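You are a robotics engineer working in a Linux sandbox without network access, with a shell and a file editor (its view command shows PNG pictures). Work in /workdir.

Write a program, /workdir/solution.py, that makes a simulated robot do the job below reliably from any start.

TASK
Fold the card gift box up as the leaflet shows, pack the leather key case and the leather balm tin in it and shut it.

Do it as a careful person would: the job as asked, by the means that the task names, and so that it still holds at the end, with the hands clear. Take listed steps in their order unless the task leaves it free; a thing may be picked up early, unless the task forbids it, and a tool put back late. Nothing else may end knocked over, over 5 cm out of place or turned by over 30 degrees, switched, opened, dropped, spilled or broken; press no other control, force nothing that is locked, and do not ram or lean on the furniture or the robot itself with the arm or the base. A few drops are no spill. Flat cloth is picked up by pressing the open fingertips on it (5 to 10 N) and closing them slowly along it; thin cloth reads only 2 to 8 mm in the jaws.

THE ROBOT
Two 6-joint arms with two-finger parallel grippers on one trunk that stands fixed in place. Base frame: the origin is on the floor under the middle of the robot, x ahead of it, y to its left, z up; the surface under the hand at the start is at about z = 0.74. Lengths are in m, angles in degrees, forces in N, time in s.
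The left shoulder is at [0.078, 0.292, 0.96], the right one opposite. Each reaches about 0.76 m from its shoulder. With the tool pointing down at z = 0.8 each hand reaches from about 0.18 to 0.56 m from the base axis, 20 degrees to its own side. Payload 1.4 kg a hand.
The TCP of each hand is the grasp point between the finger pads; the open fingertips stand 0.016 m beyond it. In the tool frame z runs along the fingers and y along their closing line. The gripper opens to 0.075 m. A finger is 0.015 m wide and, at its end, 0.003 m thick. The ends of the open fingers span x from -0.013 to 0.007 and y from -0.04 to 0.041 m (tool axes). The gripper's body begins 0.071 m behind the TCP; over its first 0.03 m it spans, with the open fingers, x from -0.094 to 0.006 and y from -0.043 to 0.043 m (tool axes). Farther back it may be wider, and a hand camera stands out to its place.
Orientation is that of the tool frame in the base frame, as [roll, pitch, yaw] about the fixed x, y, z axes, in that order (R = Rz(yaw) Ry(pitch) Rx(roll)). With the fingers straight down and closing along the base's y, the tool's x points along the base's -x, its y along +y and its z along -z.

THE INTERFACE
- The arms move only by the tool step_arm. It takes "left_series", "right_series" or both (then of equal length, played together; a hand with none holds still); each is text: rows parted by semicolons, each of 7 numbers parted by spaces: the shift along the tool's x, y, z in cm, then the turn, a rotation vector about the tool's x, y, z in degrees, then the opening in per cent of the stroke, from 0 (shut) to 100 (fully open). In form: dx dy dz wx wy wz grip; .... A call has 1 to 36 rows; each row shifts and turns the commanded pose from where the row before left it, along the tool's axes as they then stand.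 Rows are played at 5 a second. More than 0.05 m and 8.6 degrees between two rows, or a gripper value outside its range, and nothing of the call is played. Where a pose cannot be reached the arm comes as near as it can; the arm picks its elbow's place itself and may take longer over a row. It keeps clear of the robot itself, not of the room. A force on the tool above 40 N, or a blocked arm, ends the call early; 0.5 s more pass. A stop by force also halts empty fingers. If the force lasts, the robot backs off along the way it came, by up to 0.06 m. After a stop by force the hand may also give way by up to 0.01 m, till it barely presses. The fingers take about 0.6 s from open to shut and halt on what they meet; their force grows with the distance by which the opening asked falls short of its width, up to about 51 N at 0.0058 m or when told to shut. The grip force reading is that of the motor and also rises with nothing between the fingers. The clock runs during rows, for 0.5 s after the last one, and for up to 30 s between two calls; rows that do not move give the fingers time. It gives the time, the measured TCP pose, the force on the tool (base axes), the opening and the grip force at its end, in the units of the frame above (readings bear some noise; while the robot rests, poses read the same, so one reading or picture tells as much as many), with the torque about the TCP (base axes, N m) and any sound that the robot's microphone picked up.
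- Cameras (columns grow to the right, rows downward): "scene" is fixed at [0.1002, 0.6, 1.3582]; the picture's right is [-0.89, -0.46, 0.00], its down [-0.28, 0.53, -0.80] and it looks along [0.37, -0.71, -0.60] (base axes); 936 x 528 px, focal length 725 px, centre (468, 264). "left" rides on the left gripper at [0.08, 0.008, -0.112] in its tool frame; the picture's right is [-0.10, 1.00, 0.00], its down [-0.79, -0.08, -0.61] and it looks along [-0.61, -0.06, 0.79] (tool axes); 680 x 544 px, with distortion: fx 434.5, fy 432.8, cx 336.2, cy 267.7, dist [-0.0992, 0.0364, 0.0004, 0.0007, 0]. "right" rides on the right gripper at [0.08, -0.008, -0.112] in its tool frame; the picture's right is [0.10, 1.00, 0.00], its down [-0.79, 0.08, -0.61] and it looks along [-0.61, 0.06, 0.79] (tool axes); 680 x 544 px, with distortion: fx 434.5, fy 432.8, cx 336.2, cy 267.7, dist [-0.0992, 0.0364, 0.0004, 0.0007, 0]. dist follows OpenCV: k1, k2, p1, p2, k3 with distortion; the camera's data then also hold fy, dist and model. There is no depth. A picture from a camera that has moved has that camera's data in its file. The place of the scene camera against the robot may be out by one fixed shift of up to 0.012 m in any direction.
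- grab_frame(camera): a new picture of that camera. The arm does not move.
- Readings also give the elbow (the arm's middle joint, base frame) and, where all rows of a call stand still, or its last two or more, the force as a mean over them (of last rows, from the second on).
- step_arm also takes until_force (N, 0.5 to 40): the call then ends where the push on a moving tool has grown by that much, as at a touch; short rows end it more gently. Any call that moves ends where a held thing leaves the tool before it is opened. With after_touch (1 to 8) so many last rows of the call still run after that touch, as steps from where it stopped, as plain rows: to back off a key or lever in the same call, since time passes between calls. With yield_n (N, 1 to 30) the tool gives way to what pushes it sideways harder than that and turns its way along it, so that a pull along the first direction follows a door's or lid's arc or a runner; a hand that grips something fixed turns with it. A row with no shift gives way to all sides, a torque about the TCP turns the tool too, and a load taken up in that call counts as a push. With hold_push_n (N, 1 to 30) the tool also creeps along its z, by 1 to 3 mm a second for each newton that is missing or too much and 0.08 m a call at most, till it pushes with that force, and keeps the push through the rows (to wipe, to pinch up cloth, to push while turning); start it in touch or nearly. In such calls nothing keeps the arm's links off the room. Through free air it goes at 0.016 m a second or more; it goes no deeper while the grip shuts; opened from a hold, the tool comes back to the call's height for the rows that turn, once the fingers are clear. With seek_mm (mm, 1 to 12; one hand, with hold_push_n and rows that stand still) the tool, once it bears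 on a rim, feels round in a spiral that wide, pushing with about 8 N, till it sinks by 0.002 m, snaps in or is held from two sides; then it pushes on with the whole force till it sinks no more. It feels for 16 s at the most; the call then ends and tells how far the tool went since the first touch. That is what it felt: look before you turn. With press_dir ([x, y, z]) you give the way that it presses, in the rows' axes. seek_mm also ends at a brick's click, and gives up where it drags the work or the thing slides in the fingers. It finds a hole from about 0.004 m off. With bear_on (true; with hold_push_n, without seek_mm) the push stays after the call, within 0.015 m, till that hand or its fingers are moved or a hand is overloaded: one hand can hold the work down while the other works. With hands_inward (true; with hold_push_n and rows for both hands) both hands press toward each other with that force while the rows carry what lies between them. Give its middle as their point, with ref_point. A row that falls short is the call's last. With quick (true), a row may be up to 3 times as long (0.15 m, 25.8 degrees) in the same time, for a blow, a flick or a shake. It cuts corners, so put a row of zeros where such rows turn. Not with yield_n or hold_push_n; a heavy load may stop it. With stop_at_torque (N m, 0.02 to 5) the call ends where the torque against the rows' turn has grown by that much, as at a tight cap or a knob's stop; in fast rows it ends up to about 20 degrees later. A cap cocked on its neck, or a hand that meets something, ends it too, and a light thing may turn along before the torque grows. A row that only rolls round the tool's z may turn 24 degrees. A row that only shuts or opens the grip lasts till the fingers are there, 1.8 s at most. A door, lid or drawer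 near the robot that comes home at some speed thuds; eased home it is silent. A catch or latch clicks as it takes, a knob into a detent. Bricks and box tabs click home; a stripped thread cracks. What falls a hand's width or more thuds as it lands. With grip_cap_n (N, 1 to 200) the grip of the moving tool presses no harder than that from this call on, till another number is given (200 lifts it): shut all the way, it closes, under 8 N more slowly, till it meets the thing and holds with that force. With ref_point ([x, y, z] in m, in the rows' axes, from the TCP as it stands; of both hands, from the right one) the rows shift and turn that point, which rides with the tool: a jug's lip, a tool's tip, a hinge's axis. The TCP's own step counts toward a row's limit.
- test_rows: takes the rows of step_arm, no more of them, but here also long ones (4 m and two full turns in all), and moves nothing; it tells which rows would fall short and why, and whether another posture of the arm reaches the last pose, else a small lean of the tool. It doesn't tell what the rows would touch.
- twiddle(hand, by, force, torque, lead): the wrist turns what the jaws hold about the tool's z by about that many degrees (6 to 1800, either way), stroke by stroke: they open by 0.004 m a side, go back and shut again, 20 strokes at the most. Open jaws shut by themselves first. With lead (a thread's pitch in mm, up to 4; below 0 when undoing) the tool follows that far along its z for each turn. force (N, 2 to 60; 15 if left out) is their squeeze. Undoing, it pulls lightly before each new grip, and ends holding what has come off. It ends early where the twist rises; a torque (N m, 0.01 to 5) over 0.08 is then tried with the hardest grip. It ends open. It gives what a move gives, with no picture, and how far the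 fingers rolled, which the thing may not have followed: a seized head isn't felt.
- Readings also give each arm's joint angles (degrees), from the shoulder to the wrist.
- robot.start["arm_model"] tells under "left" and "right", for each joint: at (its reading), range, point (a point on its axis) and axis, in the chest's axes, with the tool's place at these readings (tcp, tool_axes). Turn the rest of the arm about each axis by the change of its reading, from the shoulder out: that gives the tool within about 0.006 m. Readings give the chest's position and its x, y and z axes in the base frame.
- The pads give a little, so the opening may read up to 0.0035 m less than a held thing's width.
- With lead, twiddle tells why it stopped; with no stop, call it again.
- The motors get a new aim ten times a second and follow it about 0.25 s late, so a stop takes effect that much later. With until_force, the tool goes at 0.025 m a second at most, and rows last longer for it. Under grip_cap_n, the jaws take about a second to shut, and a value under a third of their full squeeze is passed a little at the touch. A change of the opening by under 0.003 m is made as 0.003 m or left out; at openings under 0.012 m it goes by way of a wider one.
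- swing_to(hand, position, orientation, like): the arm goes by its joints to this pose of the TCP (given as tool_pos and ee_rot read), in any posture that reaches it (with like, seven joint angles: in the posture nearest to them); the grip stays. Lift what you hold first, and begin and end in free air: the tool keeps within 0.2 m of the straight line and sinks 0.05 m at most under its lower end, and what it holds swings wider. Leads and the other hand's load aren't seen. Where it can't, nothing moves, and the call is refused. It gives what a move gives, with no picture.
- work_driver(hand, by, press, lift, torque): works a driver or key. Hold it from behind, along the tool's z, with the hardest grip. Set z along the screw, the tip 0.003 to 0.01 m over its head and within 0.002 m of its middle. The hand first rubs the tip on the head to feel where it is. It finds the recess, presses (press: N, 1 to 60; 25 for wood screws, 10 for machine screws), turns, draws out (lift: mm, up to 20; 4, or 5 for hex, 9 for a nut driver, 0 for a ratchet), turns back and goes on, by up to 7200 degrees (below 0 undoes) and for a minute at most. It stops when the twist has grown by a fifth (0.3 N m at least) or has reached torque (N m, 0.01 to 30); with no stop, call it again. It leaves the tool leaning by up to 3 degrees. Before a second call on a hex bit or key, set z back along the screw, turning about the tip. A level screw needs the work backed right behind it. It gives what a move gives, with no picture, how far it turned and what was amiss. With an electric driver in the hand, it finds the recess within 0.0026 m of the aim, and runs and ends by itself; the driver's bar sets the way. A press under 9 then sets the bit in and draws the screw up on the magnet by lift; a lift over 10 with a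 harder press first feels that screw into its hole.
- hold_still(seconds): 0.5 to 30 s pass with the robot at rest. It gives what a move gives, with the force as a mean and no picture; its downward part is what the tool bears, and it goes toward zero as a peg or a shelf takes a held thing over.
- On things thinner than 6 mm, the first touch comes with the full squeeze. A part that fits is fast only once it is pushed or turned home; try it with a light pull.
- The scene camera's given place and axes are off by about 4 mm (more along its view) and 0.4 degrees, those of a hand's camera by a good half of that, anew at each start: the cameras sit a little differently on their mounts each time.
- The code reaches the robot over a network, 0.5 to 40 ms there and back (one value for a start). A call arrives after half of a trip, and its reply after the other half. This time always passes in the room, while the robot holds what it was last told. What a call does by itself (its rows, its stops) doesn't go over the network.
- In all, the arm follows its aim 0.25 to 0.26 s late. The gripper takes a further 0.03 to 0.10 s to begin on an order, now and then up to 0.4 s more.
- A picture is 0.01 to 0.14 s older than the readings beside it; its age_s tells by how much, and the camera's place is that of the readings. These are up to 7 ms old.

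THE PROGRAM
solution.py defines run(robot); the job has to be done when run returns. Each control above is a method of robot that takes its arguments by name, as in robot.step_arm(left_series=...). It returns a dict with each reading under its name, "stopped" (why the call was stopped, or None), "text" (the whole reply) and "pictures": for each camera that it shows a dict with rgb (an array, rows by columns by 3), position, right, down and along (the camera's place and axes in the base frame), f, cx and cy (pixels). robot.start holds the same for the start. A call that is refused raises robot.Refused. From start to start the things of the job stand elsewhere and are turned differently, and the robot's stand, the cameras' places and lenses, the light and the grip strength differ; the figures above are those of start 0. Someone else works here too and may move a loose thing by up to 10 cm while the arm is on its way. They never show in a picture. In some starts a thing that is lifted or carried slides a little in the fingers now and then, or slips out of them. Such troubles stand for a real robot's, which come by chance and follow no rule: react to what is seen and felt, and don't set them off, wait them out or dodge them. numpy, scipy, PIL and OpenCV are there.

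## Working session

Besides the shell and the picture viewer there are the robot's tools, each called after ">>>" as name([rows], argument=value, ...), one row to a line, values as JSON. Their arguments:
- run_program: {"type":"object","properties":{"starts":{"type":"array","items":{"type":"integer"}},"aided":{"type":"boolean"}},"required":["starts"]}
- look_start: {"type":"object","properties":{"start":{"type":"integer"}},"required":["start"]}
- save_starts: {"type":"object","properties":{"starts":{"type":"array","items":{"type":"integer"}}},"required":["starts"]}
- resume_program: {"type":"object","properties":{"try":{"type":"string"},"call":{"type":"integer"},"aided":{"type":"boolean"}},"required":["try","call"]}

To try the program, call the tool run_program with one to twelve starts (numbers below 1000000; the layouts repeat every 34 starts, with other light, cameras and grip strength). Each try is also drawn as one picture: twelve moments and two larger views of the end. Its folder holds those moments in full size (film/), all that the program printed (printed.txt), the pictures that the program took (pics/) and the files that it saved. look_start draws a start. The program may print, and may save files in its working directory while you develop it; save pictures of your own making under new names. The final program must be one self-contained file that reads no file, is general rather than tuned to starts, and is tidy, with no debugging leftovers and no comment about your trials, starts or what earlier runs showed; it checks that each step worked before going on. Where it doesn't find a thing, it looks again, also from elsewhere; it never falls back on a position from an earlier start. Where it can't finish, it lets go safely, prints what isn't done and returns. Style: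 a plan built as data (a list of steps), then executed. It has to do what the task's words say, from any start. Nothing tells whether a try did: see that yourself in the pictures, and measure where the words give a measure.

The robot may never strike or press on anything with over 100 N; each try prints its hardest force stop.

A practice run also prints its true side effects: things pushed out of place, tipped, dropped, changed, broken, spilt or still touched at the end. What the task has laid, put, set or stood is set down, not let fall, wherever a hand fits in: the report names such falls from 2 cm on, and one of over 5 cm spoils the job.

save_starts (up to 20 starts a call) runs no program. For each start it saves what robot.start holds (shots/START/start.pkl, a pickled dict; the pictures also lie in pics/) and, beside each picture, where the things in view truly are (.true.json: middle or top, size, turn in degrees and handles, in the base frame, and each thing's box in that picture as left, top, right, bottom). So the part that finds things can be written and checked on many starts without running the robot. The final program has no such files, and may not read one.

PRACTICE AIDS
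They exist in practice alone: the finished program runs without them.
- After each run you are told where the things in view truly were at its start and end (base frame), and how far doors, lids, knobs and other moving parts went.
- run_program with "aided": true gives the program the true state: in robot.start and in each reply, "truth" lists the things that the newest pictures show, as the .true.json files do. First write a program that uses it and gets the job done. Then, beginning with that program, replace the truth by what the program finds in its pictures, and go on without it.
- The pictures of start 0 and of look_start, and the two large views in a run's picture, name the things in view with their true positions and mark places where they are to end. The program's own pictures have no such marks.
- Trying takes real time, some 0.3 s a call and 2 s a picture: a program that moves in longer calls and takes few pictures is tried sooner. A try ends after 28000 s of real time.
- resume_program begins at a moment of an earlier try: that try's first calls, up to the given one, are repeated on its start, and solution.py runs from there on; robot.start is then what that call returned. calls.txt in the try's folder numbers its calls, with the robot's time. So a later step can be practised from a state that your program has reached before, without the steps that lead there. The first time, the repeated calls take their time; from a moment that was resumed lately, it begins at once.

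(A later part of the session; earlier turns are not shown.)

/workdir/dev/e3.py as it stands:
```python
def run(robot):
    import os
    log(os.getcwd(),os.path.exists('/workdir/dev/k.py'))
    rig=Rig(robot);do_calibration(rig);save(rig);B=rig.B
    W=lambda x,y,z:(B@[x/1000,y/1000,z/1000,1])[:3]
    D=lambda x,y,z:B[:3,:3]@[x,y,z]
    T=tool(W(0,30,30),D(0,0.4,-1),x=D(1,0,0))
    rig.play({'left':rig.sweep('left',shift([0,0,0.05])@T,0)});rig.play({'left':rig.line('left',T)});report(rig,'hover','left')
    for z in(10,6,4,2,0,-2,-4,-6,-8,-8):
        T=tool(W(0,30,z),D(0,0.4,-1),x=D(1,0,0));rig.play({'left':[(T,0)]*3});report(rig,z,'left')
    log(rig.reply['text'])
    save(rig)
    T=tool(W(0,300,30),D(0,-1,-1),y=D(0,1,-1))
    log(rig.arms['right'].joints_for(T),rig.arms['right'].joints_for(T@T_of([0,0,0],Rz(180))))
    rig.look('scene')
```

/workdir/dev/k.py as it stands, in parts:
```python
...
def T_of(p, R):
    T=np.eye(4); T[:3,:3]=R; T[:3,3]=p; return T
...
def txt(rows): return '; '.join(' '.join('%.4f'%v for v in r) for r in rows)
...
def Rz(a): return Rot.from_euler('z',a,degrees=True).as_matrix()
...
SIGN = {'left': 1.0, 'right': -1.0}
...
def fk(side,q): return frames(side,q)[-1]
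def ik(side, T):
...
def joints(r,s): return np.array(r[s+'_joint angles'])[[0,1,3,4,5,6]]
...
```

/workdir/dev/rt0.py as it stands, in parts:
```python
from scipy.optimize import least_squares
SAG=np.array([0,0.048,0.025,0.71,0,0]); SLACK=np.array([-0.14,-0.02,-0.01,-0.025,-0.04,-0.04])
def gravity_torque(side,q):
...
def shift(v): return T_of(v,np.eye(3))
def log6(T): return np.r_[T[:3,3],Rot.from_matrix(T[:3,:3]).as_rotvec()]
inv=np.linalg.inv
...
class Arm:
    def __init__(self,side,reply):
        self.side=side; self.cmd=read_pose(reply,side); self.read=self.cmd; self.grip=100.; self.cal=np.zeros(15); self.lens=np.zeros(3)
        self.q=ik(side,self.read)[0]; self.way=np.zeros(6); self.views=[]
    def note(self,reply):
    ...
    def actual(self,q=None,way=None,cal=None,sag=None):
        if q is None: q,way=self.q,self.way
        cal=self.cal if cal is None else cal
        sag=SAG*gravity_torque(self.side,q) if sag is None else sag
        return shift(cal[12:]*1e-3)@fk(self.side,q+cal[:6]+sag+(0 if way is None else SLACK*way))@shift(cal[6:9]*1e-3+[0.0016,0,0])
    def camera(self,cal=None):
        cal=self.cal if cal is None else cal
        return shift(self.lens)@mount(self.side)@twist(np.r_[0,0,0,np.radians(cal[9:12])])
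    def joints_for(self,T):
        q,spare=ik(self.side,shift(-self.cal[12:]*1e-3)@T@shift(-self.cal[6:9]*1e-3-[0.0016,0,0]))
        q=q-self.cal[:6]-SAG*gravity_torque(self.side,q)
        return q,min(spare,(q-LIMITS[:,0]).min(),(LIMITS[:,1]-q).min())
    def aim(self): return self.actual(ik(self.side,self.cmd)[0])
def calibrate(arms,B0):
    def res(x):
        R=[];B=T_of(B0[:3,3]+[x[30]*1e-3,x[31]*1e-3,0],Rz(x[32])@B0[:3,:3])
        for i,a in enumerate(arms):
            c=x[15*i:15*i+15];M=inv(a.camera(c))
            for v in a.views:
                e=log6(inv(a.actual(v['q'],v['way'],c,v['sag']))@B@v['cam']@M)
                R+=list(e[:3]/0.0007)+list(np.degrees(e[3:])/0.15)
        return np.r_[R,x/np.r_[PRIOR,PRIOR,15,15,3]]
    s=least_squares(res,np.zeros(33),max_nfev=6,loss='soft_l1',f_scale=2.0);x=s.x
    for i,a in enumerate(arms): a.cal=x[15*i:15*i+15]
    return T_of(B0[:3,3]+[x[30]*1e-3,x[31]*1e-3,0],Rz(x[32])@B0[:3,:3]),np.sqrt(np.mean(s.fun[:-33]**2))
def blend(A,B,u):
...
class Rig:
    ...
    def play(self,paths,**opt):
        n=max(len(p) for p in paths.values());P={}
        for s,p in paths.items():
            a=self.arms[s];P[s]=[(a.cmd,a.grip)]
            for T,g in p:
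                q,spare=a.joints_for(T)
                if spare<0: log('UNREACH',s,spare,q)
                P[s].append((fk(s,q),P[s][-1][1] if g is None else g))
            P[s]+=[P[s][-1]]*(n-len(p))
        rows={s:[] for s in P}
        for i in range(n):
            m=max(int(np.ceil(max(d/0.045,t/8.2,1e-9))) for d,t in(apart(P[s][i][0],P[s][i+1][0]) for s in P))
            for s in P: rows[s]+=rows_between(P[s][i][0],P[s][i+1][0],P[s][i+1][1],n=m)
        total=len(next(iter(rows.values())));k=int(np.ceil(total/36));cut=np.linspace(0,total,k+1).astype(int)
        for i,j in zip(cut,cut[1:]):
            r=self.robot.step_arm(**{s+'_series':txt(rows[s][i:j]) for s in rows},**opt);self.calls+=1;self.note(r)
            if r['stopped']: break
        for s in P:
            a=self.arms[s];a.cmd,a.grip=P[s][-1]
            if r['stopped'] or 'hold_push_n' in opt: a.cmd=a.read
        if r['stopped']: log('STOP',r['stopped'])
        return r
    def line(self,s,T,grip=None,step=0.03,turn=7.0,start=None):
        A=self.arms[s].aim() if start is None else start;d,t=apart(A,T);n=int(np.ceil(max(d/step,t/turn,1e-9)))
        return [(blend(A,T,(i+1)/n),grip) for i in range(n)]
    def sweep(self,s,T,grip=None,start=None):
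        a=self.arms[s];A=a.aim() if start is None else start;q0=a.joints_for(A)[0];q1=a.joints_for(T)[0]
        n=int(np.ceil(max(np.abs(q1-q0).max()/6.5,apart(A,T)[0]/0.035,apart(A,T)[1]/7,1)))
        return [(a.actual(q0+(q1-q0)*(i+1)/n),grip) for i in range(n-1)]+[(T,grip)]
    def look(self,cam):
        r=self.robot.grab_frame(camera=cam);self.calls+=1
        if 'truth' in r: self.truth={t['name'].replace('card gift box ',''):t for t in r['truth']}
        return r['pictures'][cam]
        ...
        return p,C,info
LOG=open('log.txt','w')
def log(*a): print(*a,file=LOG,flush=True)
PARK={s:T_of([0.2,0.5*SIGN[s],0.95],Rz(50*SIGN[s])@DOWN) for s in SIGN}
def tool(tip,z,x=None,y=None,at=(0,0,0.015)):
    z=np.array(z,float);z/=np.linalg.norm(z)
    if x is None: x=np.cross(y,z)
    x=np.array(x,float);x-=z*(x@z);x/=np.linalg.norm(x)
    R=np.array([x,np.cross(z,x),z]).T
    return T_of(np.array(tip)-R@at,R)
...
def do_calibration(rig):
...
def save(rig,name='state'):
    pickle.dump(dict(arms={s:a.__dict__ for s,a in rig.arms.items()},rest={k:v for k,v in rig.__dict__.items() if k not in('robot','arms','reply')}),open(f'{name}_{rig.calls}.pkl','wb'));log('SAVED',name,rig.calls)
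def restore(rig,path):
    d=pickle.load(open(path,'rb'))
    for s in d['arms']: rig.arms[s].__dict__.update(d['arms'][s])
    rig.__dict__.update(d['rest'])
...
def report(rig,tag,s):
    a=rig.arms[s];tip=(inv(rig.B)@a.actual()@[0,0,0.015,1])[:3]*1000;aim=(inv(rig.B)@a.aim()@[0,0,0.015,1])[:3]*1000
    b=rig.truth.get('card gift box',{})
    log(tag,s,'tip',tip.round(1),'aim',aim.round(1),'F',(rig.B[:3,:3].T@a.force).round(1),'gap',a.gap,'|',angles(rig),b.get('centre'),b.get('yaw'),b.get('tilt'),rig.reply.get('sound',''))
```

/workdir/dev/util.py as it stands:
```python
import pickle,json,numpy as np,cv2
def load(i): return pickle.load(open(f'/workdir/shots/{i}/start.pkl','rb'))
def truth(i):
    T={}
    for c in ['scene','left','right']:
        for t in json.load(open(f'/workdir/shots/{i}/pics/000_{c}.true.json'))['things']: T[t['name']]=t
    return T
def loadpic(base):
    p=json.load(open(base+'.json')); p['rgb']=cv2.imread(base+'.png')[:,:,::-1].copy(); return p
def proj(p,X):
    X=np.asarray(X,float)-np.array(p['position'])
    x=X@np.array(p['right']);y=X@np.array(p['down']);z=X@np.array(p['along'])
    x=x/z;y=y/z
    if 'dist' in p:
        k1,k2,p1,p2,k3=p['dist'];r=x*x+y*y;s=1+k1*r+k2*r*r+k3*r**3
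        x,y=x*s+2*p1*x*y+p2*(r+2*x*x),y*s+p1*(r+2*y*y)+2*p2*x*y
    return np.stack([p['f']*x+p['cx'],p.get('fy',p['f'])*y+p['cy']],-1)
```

>>> run_program(starts=[7], aided=true)

```text
start 7: the program ran to its end; ended at 84 s after 48 calls; force stops 0; side effects: order box is still touched; picture: runs/005_start7/film.png
truly, at the start (base frame, m): card gift box middle [0.377, -0.043, 0.741], turned -177.0 degrees; leather key case middle [0.469, 0.227, 0.75], turned -172.0 degrees; card gift box inside top [0.377, -0.045, 0.743], turned -177.0 degrees; leather balm tin middle [0.362, 0.222, 0.75], turned -115.0 degrees; card gift box right side middle [0.265, -0.049, 0.741], turned to -0.0 degrees (shut 90.0, open 0.0); card gift box right back ear middle [0.27, -0.14, 0.741], turned to 0.0 degrees (shut 90.0, open 0.0); card gift box right front ear middle [0.261, 0.044, 0.741], turned to -0.0 degrees (shut 90.0, open 0.0); card gift box back wall middle [0.382, -0.135, 0.741], turned to -0.0 degrees (shut 90.0, open 0.0); card gift box right lid wing middle [0.286, -0.23, 0.741], turned to 0.0 degrees (shut 90.0, open 0.0); card gift box front wall middle [0.373, 0.049, 0.741], turned to -0.0 degrees (shut 90.0, open 0.0); card gift box lid middle [0.386, -0.222, 0.741], turned to -0.0 degrees (shut 90.0, open 0.0); card gift box wall top middle [0.371, 0.078, 0.741], turned to -0.0 degrees (shut 90.0, open 0.0); card gift box inner wall middle [0.37, 0.106, 0.741], turned to -0.0 degrees (shut 90.0, open 0.0); card gift box left side middle [0.489, -0.037, 0.741], turned to -0.0 degrees (shut 90.0, open 0.0); card gift box left back ear middle [0.494, -0.129, 0.741], turned to 0.0 degrees (shut 90.0, open 0.0); card gift box lid flap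 middle [0.39, -0.304, 0.741], turned to 0.0 degrees (shut 90.0, open 0.0)
truly, at the end (base frame, m): card gift box middle [0.377, -0.043, 0.741], turned -177.0 degrees; leather key case middle [0.469, 0.227, 0.75], turned -172.0 degrees; card gift box inside top [0.377, -0.045, 0.743], turned -177.0 degrees; leather balm tin middle [0.362, 0.222, 0.75], turned -115.0 degrees; card gift box back wall middle [0.382, -0.135, 0.741], turned to 0.0 degrees (shut 90.0, open 0.0); card gift box left side middle [0.489, -0.037, 0.741], turned to 0.0 degrees (shut 90.0, open 0.0); card gift box front wall middle [0.373, 0.049, 0.741], turned to -0.0 degrees (shut 90.0, open 0.0); card gift box right side middle [0.265, -0.049, 0.741], turned to 0.0 degrees (shut 90.0, open 0.0); card gift box left back ear middle [0.494, -0.129, 0.741], turned to 0.0 degrees (shut 90.0, open 0.0); card gift box right back ear middle [0.27, -0.14, 0.741], turned to 0.0 degrees (shut 90.0, open 0.0); card gift box wall top middle [0.371, 0.078, 0.741], turned to -0.0 degrees (shut 90.0, open 0.0); card gift box lid middle [0.386, -0.222, 0.741], turned to -0.0 degrees (shut 90.0, open 0.0); card gift box left front ear middle [0.484, 0.055, 0.742], turned to -0.0 degrees (shut 90.0, open 0.0); card gift box right front ear middle [0.261, 0.044, 0.742], turned to -0.0 degrees (shut 90.0, open 0.0); card gift box inner wall middle [0.37, 0.106, 0.741], turned to -0.0 degrees (shut 90.0, open 0.0); card gift box left lid wing middle [0.487, -0.22, 0.741], turned to 0.0 degrees (shut 90.0, open 0.0)
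truly, parts that move: card gift box right side turns from 90 (shut) to 0 (open) degrees: -0 at the start, -0 to -0 on the way, 0 at the end; card gift box right back ear turns from 90 (shut) to 0 (open) degrees: 0 at the start, 0 to 0 on the way, 0 at the end; card gift box right front ear turns from 90 (shut) to 0 (open) degrees: -0 at the start, -0 to -0 on the way, -0 at the end; card gift box back wall turns from 90 (shut) to 0 (open) degrees: -0 at the start, -0 to -0 on the way, 0 at the end; card gift box right lid wing turns from 90 (shut) to 0 (open) degrees: 0 at the start, 0 to 0 on the way, 0 at the end; card gift box front wall turns from 90 (shut) to 0 (open) degrees: -0 at the start, -0 to -0 on the way, -0 at the end; card gift box lid turns from 90 (shut) to 0 (open) degrees: -0 at the start, -0 to -0 on the way, -0 at the end; card gift box wall top turns from 90 (shut) to 0 (open) degrees: -0 at the start, -0 to -0 on the way, -0 at the end
```

```bash
cd /workdir; d=$(ls -d runs/* | tail -1); echo $d; cat $d/log.txt; tail -3 $d/calls.txt
```

```text
runs/005_start7
/workdir/runs/005_start7 True
left 310 0.24
left 213 0.16
left 171 0.18
left 166 0.13
left 146 0.07
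left 152 0.07
left 210 0.07
left 110 0.1
lens [0.0009 0.0012 0.0005] 84 0.2994450057015665
right 116 0.23
right 244 0.18
right 89 0.12
right 162 0.13
right 140 0.13
right 90 0.09
right 208 0.22
right 259 0.16
lens [ 0.0006 -0.0018  0.0018] 84 0.14548260747770395
cal 4.187109980331874 [array([-1. ,  0.5, -0.8,  2.1, -0.3, -2.9, -0.3,  0.7, -0.1,  0.2, -0.2,  0.6,  0.8, -0.2,  0.4]), array([-0.7,  0.8, -1.2,  2.3, -0.1, -1.4,  0.1, -0.2, -0.1,  0.1,  0.3, -0.3,  1.1,  0.3,  0.4])] [ 0.002  -0.0001  0.      0.      0.     -0.0018]
SAVED state 35
hover left tip [-4.4 29.1 32.1] aim [ 0.2 29.9 30. ] F [ 3.9 -3.8  0.9] gap 0.0 |  [0.377, -0.043, 0.741] -177.0 0 
10 left tip [-3.7 29.4 12.6] aim [ 0.2 29.9 10. ] F [-1.4  0.5  1.6] gap 0.0 |  [0.377, -0.043, 0.741] -177.0 0 
6 left tip [-3.6 29.5  9.1] aim [ 0.2 29.9  6. ] F [ 0.5 -0.4  1.5] gap 0.0 |  [0.377, -0.043, 0.741] -177.0 0 
4 left tip [-3.3 29.4  7.7] aim [ 0.2 29.9  4. ] F [-1.3  0.9  0.9] gap 0.0 |  [0.377, -0.043, 0.741] -177.0 0 
2 left tip [-2.9 29.   6. ] aim [ 0.2 29.9  2. ] F [ 0.9 -0.8  1.4] gap 0.0 |  [0.377, -0.043, 0.741] -177.0 0 
0 left tip [-3.  29.2  3.6] aim [ 0.2 29.9 -0. ] F [-0.1 -0.4  1.1] gap 0.0 |  [0.377, -0.043, 0.741] -177.0 0 
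-2 left tip [-3.  29.1  3.2] aim [ 0.2 29.9 -2. ] F [ 0.5 -1.   2.3] gap 0.0 |  [0.377, -0.043, 0.741] -177.0 0 
-4 left tip [-2.8 29.   3. ] aim [ 0.2 29.9 -4. ] F [ 0.6 -1.   3.1] gap 0.0 |  [0.377, -0.043, 0.741] -177.0 0 
-6 left tip [-2.8 29.   2.8] aim [ 0.2 29.9 -6. ] F [ 0.8 -1.1  3.6] gap 0.0 |  [0.377, -0.043, 0.741] -177.0 0 
-8 left tip [-2.8 29.1  2.6] aim [ 0.2 29.9 -8. ] F [ 1.1 -2.   4.5] gap 0.0 |  [0.377, -0.043, 0.741] -177.0 0 
-8 left tip [-2.8 29.1  2.6] aim [ 0.2 29.9 -8. ] F [ 1.2 -1.6  3.9] gap 0.0 |  [0.377, -0.043, 0.741] -177.0 0 
t: 83.8
left_tool_pos: [0.379, -0.0804, 0.7649]
left_ee_rot: [-156.5, 1.5, -175.2]
left_ft_force: [-0.7, 1.3, 3.6]
left_mean force: [-1.26, 1.56, 3.91]
left_moment: [0.14, -0.01, -0.01]
left_finger_gap: 0.0
left_grip_force: 42.2
left_joint angles: [41.3, 53.1, 0.0, 81.6, 26.9, 75.0, 48.3]
left_elbow: [0.2341, 0.1471, 1.118]
right_tool_pos: [0.2012, -0.5017, 0.9506]
right_ee_rot: [180.0, 0.3, 130.0]
right_ft_force: [0.3, -0.9, -0.1]
right_mean force: [1.13, -1.05, 0.46]
right_moment: [0.03, -0.01, 0.0]
right_finger_gap: 0.075
right_grip_force: 0.1
right_joint angles: [-54.3, 4.1, 0.0, 107.0, 68.6, 90.0, -4.2]
right_elbow: [0.0831, -0.332, 1.223]
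left joints allow a turn about the tool's z of: [170.0, -70.0]
chest position: [-0.0001, 0.0001, 0.96]
chest axes: [[1.0, 0.0, 0.0], [0.0, 1.0, 0.0], [0.0, 0.0, 1.0]]
SAVED state 47
(array([-30.1778,  42.8684, 108.3666,  55.9979,  54.0685, 137.9479]), np.float64(-19.947856661429512)) (array([-23.156 ,  54.5409,  83.2095,  64.4541,  50.9126, -34.1324]), np.float64(21.676597057416103))
46 82.7 s step_arm
47 83.8 s step_arm
48 83.8 s grab_frame
```

```bash
cd /workdir; cat dev/lib0.py dev/kin.py dev/vis0.py dev/vis1.py dev/rt0.py | sed "s#open('log.txt','w')#__import__('sys').stdout#" > dev/k.py; cat > tmp/c7.py <<'E'
import sys; sys.path.insert(0,'dev')
from k import *
d=pickle.load(open('runs/005_start7/state_35.pkl','rb'));B=d['rest']['B']
for s in SIGN:
    a=Arm.__new__(Arm);a.__dict__.update(d['arms'][s])
    for v in a.views:
        e=log6(inv(a.actual(v['q'],v['way']))@B@v['cam']@inv(a.camera()));print(s,v['q'].round(),(e[:3]*1000).round(1),np.degrees(e[3:]).round(2))
E_=[];Dd=[]
for st in(7,8):
    D=pickle.load(open(f'runs/004_start{st}/cal.pkl','rb'))['log']
    for s in SIGN:
        L=[l for l in D if l['side']==s];E_=[];Dd=[]
        for a,b in zip(L,L[1:]):
            qc=ik(s,b['cmd'])[0];E_.append(joints(b['reply'],s)-qc);Dd.append(qc-ik(s,a['cmd'])[0])
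        E_=np.array(E_);Dd=np.array(Dd)
        c=np.array([np.polyfit(np.sign(Dd[:,j]),E_[:,j],1) for j in range(6)]);print(st,s,'slope',c[:,0].round(2),'bias',c[:,1].round(2),'res',(E_-np.sign(Dd)*c[:,0]-c[:,1]).std(0).round(2))
print(np.c_[Dd.round(),E_.round(1)])
E
python3 tmp/c7.py
```

```text
left [  24.   15.  122.   25.   56. -107.] [0.3 2.9 0.1] [ 0.83 -0.2   1.83]
left [ 43.  55.  59.  58.  66. -86.] [-1.6  2.4 -0.3] [0.93 0.3  1.68]
left [ 49.  35.  96.  40.  98. -84.] [-1.3  1.9  0.3] [0.47 0.16 1.95]
left [ 61.  17. 128.   7. 112. -42.] [0.  1.2 2.5] [ 0.45 -0.33  2.12]
left [ 68.  58.  47.  80. 117. -12.] [-1.4  0.4  0.2] [-0.21  0.42  1.94]
left [ 52.  48.  75.  55. 121.  75.] [-0.3 -0.2 -1.1] [0.07 0.05 2.  ]
left [ 41.  18. 118.  19.  93. 102.] [1.2 0.6 1.1] [-0.21  0.15  1.99]
left [ 37.  45.  85.  48.  75. 103.] [ 0.3 -0.2 -0.6] [-0.58 -0.2   1.63]
right [  39.   35.   98.   54.   85. -104.] [ 0.3 -1.7 -1.8] [-0.5   0.09  0.14]
right [ 26.  12. 121.  29.  83. -54.] [-1.  -0.8  1.1] [-0.45  0.04  0.13]
right [ 57.  69.  44.  80. 116. -43.] [-0.7 -4.2 -2.4] [-0.18  0.26  0.02]
right [ 61.  17. 128.   7. 113. -41.] [ 0.9 -0.4  3.4] [-0.36 -0.1  -0.14]
right [ 24.  22. 125.   3.  75.  81.] [0.6 1.4 1. ] [0.22 0.2  0.05]
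right [  8.  31. 104.  58.  62.  84.] [ 3.2  1.2 -0.5] [ 0.25 -0.27  0.35]
right [ 42.  21. 111.  36. 106.  87.] [-0.3 -0.8  0.7] [ 0.05 -0.01 -0.07]
right [ 41.  45.  72.  63.  92. 104.] [ 0.3  1.2 -2. ] [ 0.17 -0.45  0.11]
7 left slope [-0.13 -0.48 -0.32 -0.35 -0.32 -0.13] bias [-0.03  0.05 -0.    0.06  0.01 -0.09] res [0.12 0.28 0.4  0.22 0.08 0.25]
7 right slope [-0.19 -0.41 -0.25 -0.18 -0.24 -0.31] bias [ 0.03 -0.18  0.11 -0.02 -0.1  -0.17] res [0.12 0.15 0.32 0.24 0.16 0.17]
8 left slope [-0.18 -0.38 -0.35 -0.21 -0.24 -0.24] bias [ 0.02 -0.07  0.    0.15 -0.05  0.07] res [0.08 0.18 0.27 0.22 0.12 0.14]
8 right slope [-0.17 -0.33 -0.34 -0.25 -0.3  -0.27] bias [-0.04  0.02  0.11 -0.11 -0.02  0.03] res [0.07 0.2  0.27 0.19 0.12 0.11]
[[  20.    19.   -18.    11.    11.   -18.    -0.2   -0.4    0.7   -0.5   -0.4    0.4]
 [   9.   -12.    12.   -16.    25.   -28.    -0.1    0.2   -0.     0.1   -0.1    0.3]
 [  14.     7.    -3.    -2.    -0.   -19.    -0.2   -0.4    0.5   -0.     0.     0.3]
 [  -2.     4.   -16.    28.    -2.    -6.     0.1   -0.2    0.3   -0.3    0.2    0.4]
 [   2.    17.   -19.     4.    20.     3.    -0.1   -0.6    0.8   -0.4   -0.3   -0.2]
 [  -6.   -18.    32.   -21.    -2.    44.     0.1    0.4   -0.4    0.2    0.3   -0.2]
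 [   3.    21.   -30.    26.    -4.    29.    -0.2   -0.5    0.8   -0.6    0.3   -0.1]
 [  -0.     8.   -17.    10.    -6.   -11.     0.     0.    -0.     0.     0.3    0.5]
 [ -39.   -22.    43.   -26.   -49.   -44.     0.3    0.4   -0.3    0.1    0.5    0.4]
 [  24.   -15.    13.    -9.    34.    73.    -0.2    0.2   -0.    -0.1   -0.3   -0.4]
 [  17.    29.   -40.    16.    11.    22.    -0.2   -0.6    0.9   -0.7   -0.4   -0.3]
 [ -25.   -23.    35.   -19.   -35.    21.     0.     0.5   -0.4    0.3    0.4   -0.4]
 [  -5.     3.    15.   -26.   -10.    -0.     0.2   -0.2   -0.3    0.3    0.3    0.1]
 [  34.     3.   -19.    27.    43.  -193.    -0.2    0.1    0.1   -0.1   -0.3    0.2]
 [   8.    26.   -31.    27.    14.   -20.    -0.3   -0.3    0.2   -0.2   -0.4    0.1]]
```

```bash
cd /workdir; python3 - <<'E'
s=open('dev/rt0.py').read()
s=s.replace("""    s=least_squares(res,np.zeros(33),max_nfev=6,loss='soft_l1',f_scale=2.0);x=s.x
""","""    x=np.zeros(33);r=res(x);J=np.stack([(res(x+e*1e-3)-r)/1e-3 for e in np.eye(33)],1)
    for k in range(6):
        w=np.ones(len(r)) if k<2 else 1/np.sqrt(1+(r/2.5)**2)
        x=x-np.linalg.lstsq(J*w[:,None],r*w,rcond=None)[0];r=res(x)
""").replace("s.fun[:-33]","r[:-33]")
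s=s.replace("self.q=ik(side,self.read)[0]; self.way=np.zeros(6); self.views=[]","self.q=ik(side,self.read)[0]; self.way=np.zeros(6); self.views=[]; self.goal=self.q; self.lead=np.zeros(6)")
s=s.replace("def aim(self): return self.actual(ik(self.side,self.cmd)[0])","""def aim(self): return self.actual(self.goal)
    def command(self,q):
        self.lead=np.clip(self.lead+(q-self.goal)/0.1,-1,1);self.goal=q
        return fk(self.side,q+LAG*self.lead)""")
s=s.replace("P[s].append((fk(s,q),","P[s].append((a.command(q),")
s=s.replace("if r['stopped'] or 'hold_push_n' in opt: a.cmd=a.read","if r['stopped'] or 'hold_push_n' in opt: a.cmd=a.read;a.goal=a.q;a.lead=np.zeros(6)")
s=s.replace("SAG=np.array","LAG=np.array([0.28,0.36,0.3,0.24,0.26,0.24])\nSAG=np.array",1)
open('dev/rt0.py','w').write(s)
E
cat > dev/mk.sh <<'E'
#!/bin/bash
cd /workdir; cat dev/lib0.py dev/kin.py dev/vis0.py dev/vis1.py dev/rt0.py | sed "s#open('log.txt','w')#__import__('sys').stdout#" > dev/k.py
cat dev/lib0.py dev/kin.py dev/vis0.py dev/vis1.py dev/rt0.py "$@" > solution.py
E
cat > dev/last.sh <<'E'
#!/bin/bash
cd /workdir; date; d=$(ls -dt runs/* | head -1); echo $d; cat $d/log.txt; tail -1 $d/calls.txt
E
chmod +x dev/*.sh; cat > dev/e4.py <<'E'
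def run(robot):
    rig=Rig(robot);restore(rig,'/workdir/runs/005_start7/state_35.pkl')
    for a in rig.arms.values(): a.goal=ik(a.side,a.cmd)[0];a.lead=np.zeros(6)
    rig.B,e=calibrate(list(rig.arms.values()),rig.B);log(e,[a.cal.round(1) for a in rig.arms.values()]);B=rig.B
    W=lambda x,y,z:(B@[x/1000,y/1000,z/1000,1])[:3]
    D=lambda x,y,z:B[:3,:3]@[x,y,z]
    L=lambda z:tool(W(-10,-30,z),D(0,0.6,-1),x=D(1,0,0))
    R=lambda x,z:tool(W(x,30,z),D(0,0,-1),x=D(0,-1,0))
    if rig.arms['right'].joints_for(R(150,0))[1]<0: R=lambda x,z:tool(W(x,30,z),D(0,0,-1),x=D(0,1,0))
    rig.play({'left':rig.sweep('left',L(60),0),'right':rig.sweep('right',R(152,60),0)})
    rig.play({'left':rig.line('left',L(10),step=.01),'right':rig.line('right',R(152,10),step=.01)});report(rig,'hover','left');report(rig,'hover','right')
    rig.play({'left':rig.line('left',L(-20),step=.005),'right':rig.line('right',R(152,-4),step=.003)});report(rig,'down','left');report(rig,'down','right')
    save(rig)
    for x in(145,140,135,130,125):
        rig.play({'right':[(R(x,-4),0)]*2});report(rig,x,'right')
    for th in(5,10,15,20,30,40,50,60):
        t=np.radians(th);rig.play({'right':[(R(89+36*np.cos(t),50*np.sin(t)-4),0)]*2});report(rig,th,'right')
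        if th in(20,60): rig.look('scene');report(rig,'look','right')
    rig.play({'right':rig.line('right',R(160,60),step=.005)});rig.look('scene');report(rig,'off','right')
    save(rig)
E
dev/mk.sh dev/e4.py
```

```text
(no output)
```

>>> resume_program(try="005_start7", call=35, aided=true)

```text
start 7: the program ran to its end; ended at 90 s after 20 calls; force stops 0; side effects: order box is still touched; picture: runs/006_start7/film.png
truly, at the start (base frame, m): card gift box middle [0.377, -0.043, 0.741], turned -177.0 degrees; leather key case middle [0.469, 0.227, 0.75], turned -172.0 degrees; card gift box inside top [0.377, -0.045, 0.743], turned -177.0 degrees; leather balm tin middle [0.362, 0.222, 0.75], turned -115.0 degrees; card gift box right side middle [0.265, -0.049, 0.741], turned to -0.0 degrees (shut 90.0, open 0.0); card gift box right back ear middle [0.27, -0.14, 0.741], turned to 0.0 degrees (shut 90.0, open 0.0); card gift box right front ear middle [0.261, 0.044, 0.741], turned to -0.0 degrees (shut 90.0, open 0.0); card gift box back wall middle [0.382, -0.135, 0.741], turned to -0.0 degrees (shut 90.0, open 0.0); card gift box right lid wing middle [0.286, -0.23, 0.741], turned to 0.0 degrees (shut 90.0, open 0.0); card gift box front wall middle [0.373, 0.049, 0.741], turned to -0.0 degrees (shut 90.0, open 0.0); card gift box lid middle [0.386, -0.222, 0.741], turned to -0.0 degrees (shut 90.0, open 0.0); card gift box wall top middle [0.371, 0.078, 0.741], turned to -0.0 degrees (shut 90.0, open 0.0); card gift box inner wall middle [0.37, 0.106, 0.741], turned to -0.0 degrees (shut 90.0, open 0.0); card gift box left side middle [0.489, -0.037, 0.741], turned to -0.0 degrees (shut 90.0, open 0.0); card gift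 box left back ear middle [0.494, -0.129, 0.741], turned to 0.0 degrees (shut 90.0, open 0.0); card gift box lid flap middle [0.39, -0.304, 0.741], turned to 0.0 degrees (shut 90.0, open 0.0)
truly, at the end (base frame, m): card gift box middle [0.384, -0.053, 0.741], turned -177.0 degrees; leather key case middle [0.469, 0.227, 0.75], turned -172.0 degrees; card gift box inside top [0.384, -0.055, 0.743], turned -177.0 degrees; leather balm tin middle [0.362, 0.222, 0.75], turned -115.0 degrees; card gift box front wall middle [0.379, 0.039, 0.741], turned to 0.0 degrees (shut 90.0, open 0.0); card gift box wall top middle [0.377, 0.068, 0.742], turned to -0.0 degrees (shut 90.0, open 0.0); card gift box right side middle [0.272, -0.059, 0.742], turned to 1.0 degrees (shut 90.0, open 0.0); card gift box left side middle [0.496, -0.047, 0.742], turned to 0.0 degrees (shut 90.0, open 0.0); card gift box right back ear middle [0.277, -0.151, 0.742], turned to 0.0 degrees (shut 90.0, open 0.0); card gift box inner wall middle [0.376, 0.097, 0.742], turned to -0.0 degrees (shut 90.0, open 0.0); card gift box left front ear middle [0.491, 0.046, 0.742], turned to 0.0 degrees (shut 90.0, open 0.0); card gift box back wall middle [0.389, -0.145, 0.741], turned to 0.0 degrees (shut 90.0, open 0.0); card gift box right front ear middle [0.267, 0.033, 0.742], turned to 0.0 degrees (shut 90.0, open 0.0); card gift box left back ear middle [0.501, -0.138, 0.742], turned to 0.0 degrees (shut 90.0, open 0.0); card gift box right lid wing middle [0.293, -0.24, 0.742], turned to 0.0 degrees (shut 90.0, open 0.0); card gift box lid middle [0.394, -0.232, 0.741], turned to -0.0 degrees (shut 90.0, open 0.0)
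truly, parts that move: card gift box right side turns from 90 (shut) to 0 (open) degrees: -0 at the start, -0 to 1.8 on the way, 1 at the end; card gift box right back ear turns from 90 (shut) to 0 (open) degrees: 0 at the start, 0 to 0 on the way, 0 at the end; card gift box right front ear turns from 90 (shut) to 0 (open) degrees: -0 at the start, -0 to -0 on the way, 0 at the end; card gift box back wall turns from 90 (shut) to 0 (open) degrees: -0 at the start, -0 to -0 on the way, 0 at the end; card gift box right lid wing turns from 90 (shut) to 0 (open) degrees: 0 at the start, 0 to 0 on the way, 0 at the end; card gift box front wall turns from 90 (shut) to 0 (open) degrees: -0 at the start, -0 to -0 on the way, 0 at the end; card gift box lid turns from 90 (shut) to 0 (open) degrees: -0 at the start, -0 to -0 on the way, -0 at the end; card gift box wall top turns from 90 (shut) to 0 (open) degrees: -0 at the start, -0 to -0 on the way, -0 at the end
```

```bash
/workdir/dev/last.sh
```

```text
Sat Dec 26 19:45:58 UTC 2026
runs/006_start7
0.8797962596303088 [array([-0.3,  0.4, -0.7,  2.5, -0.2, -4.6, -0.6, -0.2, -0.6,  0.3,  0. ,  0.1,  1.7, -0.1,  0.1]), array([-0.3, -0.2, -0.3,  2.7, -0. , -1.4,  0.1, -0. , -0.2,  0. ,  0.1,  0.1,  3. ,  1. , -2. ])]
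hover left tip [ -8.7 -29.3   9.9] aim [ -9.8 -30.1  10. ] F [-0.  -0.6  0.8] gap 0.0 |  [0.377, -0.043, 0.741] -177.0 0 
hover right tip [147.6  33.7  10.3] aim [152.1  30.2  10. ] F [ 0.2 -0.2  1.7] gap 0.0 |  [0.377, -0.043, 0.741] -177.0 0 
down left tip [-10.8 -21.1   0.5] aim [ -9.8 -30.1 -20. ] F [ 3.2 -4.6  8.3] gap 0.0 |  [0.38, -0.051, 0.741] -178.0 0 
down right tip [148.   34.2   0.7] aim [152.1  30.2  -4. ] F [1.1 1.1 5. ] gap 0.0 |  [0.38, -0.051, 0.741] -178.0 0 
SAVED state 38
145 right tip [147.2  34.9   0.4] aim [145.1  30.2  -4. ] F [3.3 0.5 4.8] gap 0.0 |  [0.38, -0.051, 0.741] -178.0 0 
140 right tip [146.8  35.3   0.5] aim [140.1  30.2  -4. ] F [4.2 0.5 5.6] gap 0.0 |  [0.38, -0.051, 0.741] -178.0 0 
135 right tip [143.   35.9   0.6] aim [135.1  30.2  -4. ] F [3.9 1.7 4.6] gap 0.0 |  [0.38, -0.051, 0.741] -178.0 0 
130 right tip [141.3  36.4   0.6] aim [130.1  30.2  -4. ] F [4.2 0.4 4.8] gap 0.0 |  [0.38, -0.051, 0.741] -178.0 0 
125 right tip [137.7  36.9   0.5] aim [125.1  30.2  -4. ] F [4.7 0.6 5.2] gap 0.0 |  [0.38, -0.051, 0.741] -178.0 0 
5 right tip [133.5  39.3   1.8] aim [125.   30.2   0.4] F [ 3.3 -0.2 -0.7] gap 0.0 |  [0.383, -0.052, 0.741] -177.0 0 
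10 right tip [132.8  39.7   3. ] aim [124.6  30.2   4.7] F [ 3.   1.3 -2.2] gap 0.0 | rs=2 [0.384, -0.053, 0.741] -177.0 0 
15 right tip [124.9  36.7   8.2] aim [123.9  30.2   9. ] F [ 1.7 -0.4 -2.4] gap 0.0 | rs=1 [0.384, -0.053, 0.741] -177.0 0 
20 right tip [117.7  31.5  13.6] aim [123.   30.2  13.1] F [-0.2 -0.5 -0.7] gap 0.0 | rs=1 [0.384, -0.053, 0.741] -177.0 0 
look right tip [117.7  31.5  13.6] aim [123.   30.2  13.1] F [-0.2 -0.5 -0.7] gap 0.0 | rs=1 [0.384, -0.053, 0.741] -177.0 0 
30 right tip [116.5  33.1  21.9] aim [120.3  30.2  21. ] F [ 1.3  0.2 -1. ] gap 0.0 | rs=1 [0.384, -0.053, 0.741] -177.0 0 
40 right tip [112.4  32.4  28.2] aim [116.7  30.2  28.2] F [ 0.7  0.8 -1.6] gap 0.0 | rs=1 [0.384, -0.053, 0.741] -177.0 0 
50 right tip [108.8  33.6  35.7] aim [112.3  30.2  34.3] F [-1.3 -2.2 -3. ] gap 0.0 | rs=1 [0.384, -0.053, 0.741] -177.0 0 
60 right tip [103.8  33.8  40.1] aim [107.2  30.2  39.3] F [ 1.3 -0.1 -0.6] gap 0.0 | rs=1 [0.384, -0.053, 0.741] -177.0 0 
look right tip [103.8  33.8  40.1] aim [107.2  30.2  39.3] F [ 1.3 -0.1 -0.6] gap 0.0 | rs=1 [0.384, -0.053, 0.741] -177.0 0 
off right tip [155.  34.  61.] aim [160.1  30.2  60. ] F [-4.6 -3.5 -1.2] gap 0.0 | rs=1 [0.384, -0.053, 0.741] -177.0 0 
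SAVED state 55
55 90.2 s grab_frame
```

```bash
cd /workdir; python3 - <<'E'
s=open('dev/rt0.py').read()
s=s.replace("        if r['stopped']: log('STOP',r['stopped'])\n","""        if r['stopped']: log('STOP',r['stopped'])
        HIST.append({s:dict(cmd=ik(s,a.cmd)[0],q=a.q,F=a.force,M=r[s+'_moment']) for s,a in self.arms.items()});pickle.dump(HIST,open('hist.pkl','wb'))
""").replace("LOG=open(","HIST=[]\nLOG=open(")
s+='''
def either(a,T,tip=(0,0,0.015)):
    U=T@shift(tip)@T_of([0,0,0],Rz(180))@shift(-np.array(tip))
    return max((T,U),key=lambda X:a.joints_for(X)[1])
def frame_fns(B):
    return (lambda x,y,z:(B@[x/1000,y/1000,z/1000,1])[:3]),(lambda x,y,z:B[:3,:3]@[x,y,z])
def start7(robot):
    rig=Rig(robot);restore(rig,'/workdir/runs/006_start7/state_38.pkl');B=rig.B;cal={s:a.cal for s,a in rig.arms.items()}
    restore(rig,'/workdir/runs/005_start7/state_35.pkl');rig.B=B
    for a in rig.arms.values(): a.goal=ik(a.side,a.cmd)[0];a.lead=np.zeros(6);a.cal=cal[a.side]
    return rig
def true_box(rig):
    b=rig.truth['card gift box'];rig.B=T_of([*b['centre'][:2],0.7415],Rz(b['yaw']));return frame_fns(rig.B)
'''
open('dev/rt0.py','w').write(s)
E
cat > dev/e4.py <<'E'
def run(robot):
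    rig=start7(robot);W,D=frame_fns(rig.B)
    L=lambda z:tool(W(-40,-30,z),D(0,0.25,-1),x=D(1,0,0))
    t=np.radians(58);g=20
    def R(x,z):
        c=[tool(W(x,20,z),D(-np.sin(t),0,-np.cos(t)),y=np.array(D(np.cos(t),0,-np.sin(t)))*s,at=(0,s*(g/2000+0.002),0.015)) for s in(1,-1)]
        return c
    sp=[rig.arms['right'].joints_for(T) for T in R(152,0)];log(sp);k=int(np.argmax([x[1] for x in sp]));G=g/0.75
    rig.play({'left':rig.sweep('left',L(60),0),'right':rig.sweep('right',R(152,60)[k],G)})
    rig.play({'left':rig.line('left',L(10),step=.01),'right':rig.line('right',R(152,10)[k],step=.01)});report(rig,'hover','left');report(rig,'hover','right')
    rig.play({'left':rig.line('left',L(-25),step=.005),'right':rig.line('right',R(152,-6)[k],step=.003)});report(rig,'down','left');report(rig,'down','right')
    save(rig);rig.look('right')
    for x in(145,140,135,130,125,120,115,110):
        rig.play({'right':[(R(x,-6)[k],G)]*2});report(rig,x,'right')
    rig.look('right')
    for th in(5,10,15,20,30,40,50,60):
        u=np.radians(th);rig.play({'right':[(R(89+21*np.cos(u),45*np.sin(u)-6)[k],G)]*2});report(rig,th,'right')
        if th in(20,60): rig.look('right')
    rig.play({'right':rig.line('right',R(160,50)[k],step=.005)});rig.look('scene');report(rig,'off','right')
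    save(rig)
E
dev/mk.sh dev/e4.py
```

```text
(no output)
```

>>> resume_program(try="005_start7", call=35, aided=true)

```text
start 7: the program ran to its end; ended at 92 s after 25 calls; force stops 0; side effects: none; picture: runs/007_start7/film.png
truly, at the start (base frame, m): card gift box middle [0.377, -0.043, 0.741], turned -177.0 degrees; leather key case middle [0.469, 0.227, 0.75], turned -172.0 degrees; card gift box inside top [0.377, -0.045, 0.743], turned -177.0 degrees; leather balm tin middle [0.362, 0.222, 0.75], turned -115.0 degrees; card gift box right side middle [0.265, -0.049, 0.741], turned to -0.0 degrees (shut 90.0, open 0.0); card gift box right back ear middle [0.27, -0.14, 0.741], turned to 0.0 degrees (shut 90.0, open 0.0); card gift box right front ear middle [0.261, 0.044, 0.741], turned to -0.0 degrees (shut 90.0, open 0.0); card gift box back wall middle [0.382, -0.135, 0.741], turned to -0.0 degrees (shut 90.0, open 0.0); card gift box right lid wing middle [0.286, -0.23, 0.741], turned to 0.0 degrees (shut 90.0, open 0.0); card gift box front wall middle [0.373, 0.049, 0.741], turned to -0.0 degrees (shut 90.0, open 0.0); card gift box lid middle [0.386, -0.222, 0.741], turned to -0.0 degrees (shut 90.0, open 0.0); card gift box wall top middle [0.371, 0.078, 0.741], turned to -0.0 degrees (shut 90.0, open 0.0); card gift box inner wall middle [0.37, 0.106, 0.741], turned to -0.0 degrees (shut 90.0, open 0.0); card gift box left side middle [0.489, -0.037, 0.741], turned to -0.0 degrees (shut 90.0, open 0.0); card gift box left back ear middle [0.494, -0.129, 0.741], turned to 0.0 degrees (shut 90.0, open 0.0); card gift box lid flap middle [0.39, -0.304, 0.741], turned to 0.0 degrees (shut 90.0, open 0.0)
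truly, at the end (base frame, m): card gift box middle [0.377, -0.043, 0.741], turned -177.0 degrees; leather key case middle [0.469, 0.227, 0.75], turned -172.0 degrees; card gift box inside top [0.377, -0.045, 0.743], turned -177.0 degrees; leather balm tin middle [0.362, 0.222, 0.75], turned -115.0 degrees; card gift box front wall middle [0.373, 0.049, 0.741], turned to -0.0 degrees (shut 90.0, open 0.0); card gift box left side middle [0.489, -0.037, 0.741], turned to -0.0 degrees (shut 90.0, open 0.0); card gift box left front ear middle [0.484, 0.055, 0.741], turned to -0.0 degrees (shut 90.0, open 0.0); card gift box wall top middle [0.371, 0.078, 0.741], turned to -0.0 degrees (shut 90.0, open 0.0); card gift box inner wall middle [0.37, 0.106, 0.741], turned to -0.0 degrees (shut 90.0, open 0.0); card gift box back wall middle [0.382, -0.135, 0.741], turned to -0.0 degrees (shut 90.0, open 0.0); card gift box right back ear middle [0.27, -0.14, 0.741], turned to 0.0 degrees (shut 90.0, open 0.0); card gift box right side middle [0.265, -0.049, 0.741], turned to -0.0 degrees (shut 90.0, open 0.0); card gift box left back ear middle [0.494, -0.129, 0.741], turned to 0.0 degrees (shut 90.0, open 0.0); card gift box right front ear middle [0.261, 0.044, 0.741], turned to -0.0 degrees (shut 90.0, open 0.0); card gift box right lid wing middle [0.286, -0.23, 0.741], turned to 0.0 degrees (shut 90.0, open 0.0); card gift box lid middle [0.386, -0.222, 0.741], turned to -0.0 degrees (shut 90.0, open 0.0)
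truly, parts that move: card gift box right side turns from 90 (shut) to 0 (open) degrees: -0 at the start, -0 to -0 on the way, -0 at the end; card gift box right back ear turns from 90 (shut) to 0 (open) degrees: 0 at the start, 0 to 0 on the way, 0 at the end; card gift box right front ear turns from 90 (shut) to 0 (open) degrees: -0 at the start, -0 to -0 on the way, -0 at the end; card gift box back wall turns from 90 (shut) to 0 (open) degrees: -0 at the start, -0 to -0 on the way, -0 at the end; card gift box right lid wing turns from 90 (shut) to 0 (open) degrees: 0 at the start, 0 to 0 on the way, 0 at the end; card gift box front wall turns from 90 (shut) to 0 (open) degrees: -0 at the start, -0 to -0 on the way, -0 at the end; card gift box lid turns from 90 (shut) to 0 (open) degrees: -0 at the start, -0 to -0 on the way, -0 at the end; card gift box wall top turns from 90 (shut) to 0 (open) degrees: -0 at the start, -0 to -0 on the way, -0 at the end
```

```bash
/workdir/dev/last.sh
```

```text
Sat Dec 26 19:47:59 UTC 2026
runs/007_start7
[(array([ 88.7471,  38.862 , 138.8747,  -7.4677, 147.7398,  -6.9658]), np.float64(30.260161266229204)), (array([ 86.4337,  35.7562, 161.3268, -30.339 , 147.3834, 168.7735]), np.float64(-50.77353023332867))]
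hover left tip [-40.  -29.9  49.8] aim [-39.8 -30.2  10. ] F [ 0.1 -0.3  1.2] gap 0.0 |  [0.377, -0.043, 0.741] -177.0 0 
hover right tip [106.8  56.1  69.9] aim [145.7  20.1  20.2] F [ 0.  -1.2  0.9] gap 0.0195 |  [0.377, -0.043, 0.741] -177.0 0 
down left tip [-39.2 -30.5  15.2] aim [-39.8 -30.2 -25. ] F [-0.3  0.3  0.4] gap 0.0 |  [0.377, -0.043, 0.741] -177.0 0 
down right tip [106.8  56.1  69.9] aim [145.7  20.1   4.2] F [-0.4 -0.1  0.5] gap 0.0195 |  [0.377, -0.043, 0.741] -177.0 0 
SAVED state 38
145 right tip [101.7  61.4  67.8] aim [138.7  20.1   4.2] F [ 1.5 -1.3 -0.3] gap 0.0195 |  [0.377, -0.043, 0.741] -177.0 0 
140 right tip [95.5 61.8 67.8] aim [133.7  20.1   4.2] F [ 1.3 -1.4  0.1] gap 0.0195 |  [0.377, -0.043, 0.741] -177.0 0 
135 right tip [90.9 63.2 67.4] aim [128.7  20.1   4.2] F [-0.2 -0.6  1.4] gap 0.0195 |  [0.377, -0.043, 0.741] -177.0 0 
130 right tip [85.8 64.2 67. ] aim [123.7  20.1   4.2] F [ 0.7 -0.3  0.8] gap 0.0195 |  [0.377, -0.043, 0.741] -177.0 0 
125 right tip [81.1 65.5 66.4] aim [118.7  20.1   4.2] F [ 1.5 -0.2  1. ] gap 0.0195 |  [0.377, -0.043, 0.741] -177.0 0 
120 right tip [76.  66.8 66.2] aim [113.7  20.1   4.2] F [1.5 0.2 1.6] gap 0.0195 |  [0.377, -0.043, 0.741] -177.0 0 
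115 right tip [71.5 67.6 65. ] aim [108.7  20.1   4.2] F [ 0.2 -0.   1.2] gap 0.0195 |  [0.377, -0.043, 0.741] -177.0 0 
110 right tip [66.6 69.1 65.6] aim [103.7  20.1   4.2] F [ 0.3 -1.6 -0.5] gap 0.0195 |  [0.377, -0.043, 0.741] -177.0 0 
5 right tip [66.6 69.1 68.8] aim [103.6  20.1   8.1] F [ 0.1  1.1 -2.1] gap 0.0195 |  [0.377, -0.043, 0.741] -177.0 0 
10 right tip [64.9 68.7 73.4] aim [103.4  20.1  12. ] F [ 0.9 -1.4 -1.5] gap 0.0195 |  [0.377, -0.043, 0.741] -177.0 0 
15 right tip [64.3 69.1 76.1] aim [103.   20.1  15.8] F [-0.5  0.3 -1.1] gap 0.0195 |  [0.377, -0.043, 0.741] -177.0 0 
20 right tip [64.1 69.4 80.2] aim [102.4  20.1  19.5] F [ 0.8 -1.2 -0.9] gap 0.0195 |  [0.377, -0.043, 0.741] -177.0 0 
30 right tip [62.5 70.4 87.3] aim [100.9  20.1  26.7] F [ 1.2 -0.2 -1.4] gap 0.0195 |  [0.377, -0.043, 0.741] -177.0 0 
40 right tip [59.8 71.1 93.3] aim [98.8 20.1 33.1] F [ 0.4  0.2 -1.6] gap 0.0195 |  [0.377, -0.043, 0.741] -177.0 0 
50 right tip [57.4 71.7 98. ] aim [96.2 20.1 38.6] F [ 1.2  0.4 -1.1] gap 0.0195 |  [0.377, -0.043, 0.741] -177.0 0 
60 right tip [ 53.9  71.7 103.4] aim [93.2 20.1 43.1] F [ 0.6 -1.5 -1.8] gap 0.0195 |  [0.377, -0.043, 0.741] -177.0 0 
off right tip [109.2  55.9 125.4] aim [153.6  20.1  60.2] F [-1.3 -0.2 -1.3] gap 0.0195 |  [0.377, -0.043, 0.741] -177.0 0 
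SAVED state 60
60 92.4 s grab_frame
```

```bash
cd /workdir; python3 - <<'E'
s=open('dev/rt0.py').read()
s=s.replace("""        for i,j in zip(cut,cut[1:]):
""","""        for i,j in zip(cut,cut[1:]):
            if CHECK:
                t=self.robot.test_rows(**{s+'_series':txt(rows[s][i:j]) for s in rows})['text'];self.calls+=1
                if 'short' in t: log('SHORT',t);raise Short()
""").replace("HIST=[]","HIST=[];CHECK=True\nclass Short(Exception): pass")
open('dev/rt0.py','w').write(s)
s=open('dev/e4.py').read()
s=s.replace("rig=start7(robot);","rig=Rig(robot);do_calibration(rig);save(rig);").replace("D(0,0.25,-1)","D(-0.25,0.35,-1)").replace("np.radians(58)","np.radians(52)")
open('dev/e4.py','w').write(s)
E
dev/mk.sh dev/e4.py; cat > tmp/p.py <<'E'
import sys; sys.path.insert(0,'dev')
from k import *
from util import load
def ray(p,u,v):
    return np.array(p['along'])+np.array(p['right'])*(u-p['cx'])/p['f']+np.array(p['down'])*(v-p['cy'])/p['f']
def hit(p,u,v,z):
    d=ray(p,u,v);return p['position']+d*(z-p['position'][2])/d[2]
for st,ox,oy,pts in((21,0,1056,[(138,1212),(360,1302),(312,1335),(362,1318),(313,1352)]),(19,624,704,[(897,985),(810,1013),(900,1003)]),(28,624,352,[(940,602),(862,637),(941,620),(752,500)]),(22,624,1056,[(1080,1181),(1200,1184)]),(27,0,352,[(470,434),(565,437)])):
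    p=load(st)['pictures']['scene']
    print(st,[hit(p,(u-ox)*1.5,(v-oy)*1.5,0.893).round(3) for u,v in pts])
# leaflet bottom corners, table edge
for st,ox,oy,pts,top in((3,0,352,[(333,497),(474,620)],[(397,373),(585,458)]),(7,624,704,[(990,852),(1068,981)],[(1058,764),(1186,889)]),(15,0,352,[(181,594),(271,467)],[(82,486),(206,368)]),(30,0,704,[(238,860),(310,778)],[(181,778),(262,704)]),(5,1248,0,[(1465,212),(1540,124)],[(1394,126),(1480,46)]),(22,624,1056,[(818,1273),(903,1171)],[(733,1169),(848,1077)])):
    p=load(st)['pictures']['scene']
    if st==5: ox,oy,pts,top=1248,352,[(1465,512),(1537,424)],[(1395,426),(1478,350)]
    a,b=[hit(p,(u-ox)*1.5,(v-oy)*1.5,0.742) for u,v in pts];t=(b-a)/np.linalg.norm(b-a)
    d=ray(p,(top[0][0]-ox)*1.5,(top[0][1]-oy)*1.5);c=p['position']+d*((a-p['position'])@t)/(d@t)
    print(st,a.round(3),b.round(3),'len',np.linalg.norm(b-a).round(3),'top',(c-a).round(3))
E
python3 tmp/p.py
```

```text
21 [array([-0.104,  0.362,  0.893]), array([ 0.124, -0.448,  0.893]), array([-0.049, -0.448,  0.893]), array([ 0.084, -0.492,  0.893]), array([-0.083, -0.488,  0.893])]
19 [array([ 0.138, -0.486,  0.893]), array([-0.07 , -0.486,  0.893]), array([ 0.124, -0.542,  0.893])]
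28 [array([ 0.122, -0.47 ,  0.893]), array([-0.099, -0.463,  0.893]), array([ 0.087, -0.524,  0.893]), array([-0.11 ,  0.327,  0.893])]
22 [array([ 0.17 , -0.374,  0.893]), array([-0.096, -0.44 ,  0.893])]
27 [array([ 0.18 , -0.391,  0.893]), array([-0.071, -0.419,  0.893])]
3 [0.596 0.095 0.742] [ 0.597 -0.338  0.742] len 0.433 top [0.152 0.    0.259]
7 [0.554 0.156 0.742] [ 0.68  -0.246  0.742] len 0.422 top [0.144 0.045 0.257]
15 [0.596 0.169 0.742] [ 0.685 -0.258  0.742] len 0.437 top [0.141 0.03  0.272]
30 [ 0.622 -0.054  0.742] [ 0.615 -0.474  0.742] len 0.42 top [ 0.15  -0.003  0.275]
5 [0.662 0.015 0.742] [ 0.697 -0.459  0.742] len 0.475 top [0.146 0.011 0.263]
22 [ 0.712 -0.06   0.742] [ 0.637 -0.457  0.742] len 0.404 top [ 0.151 -0.028  0.258]
```

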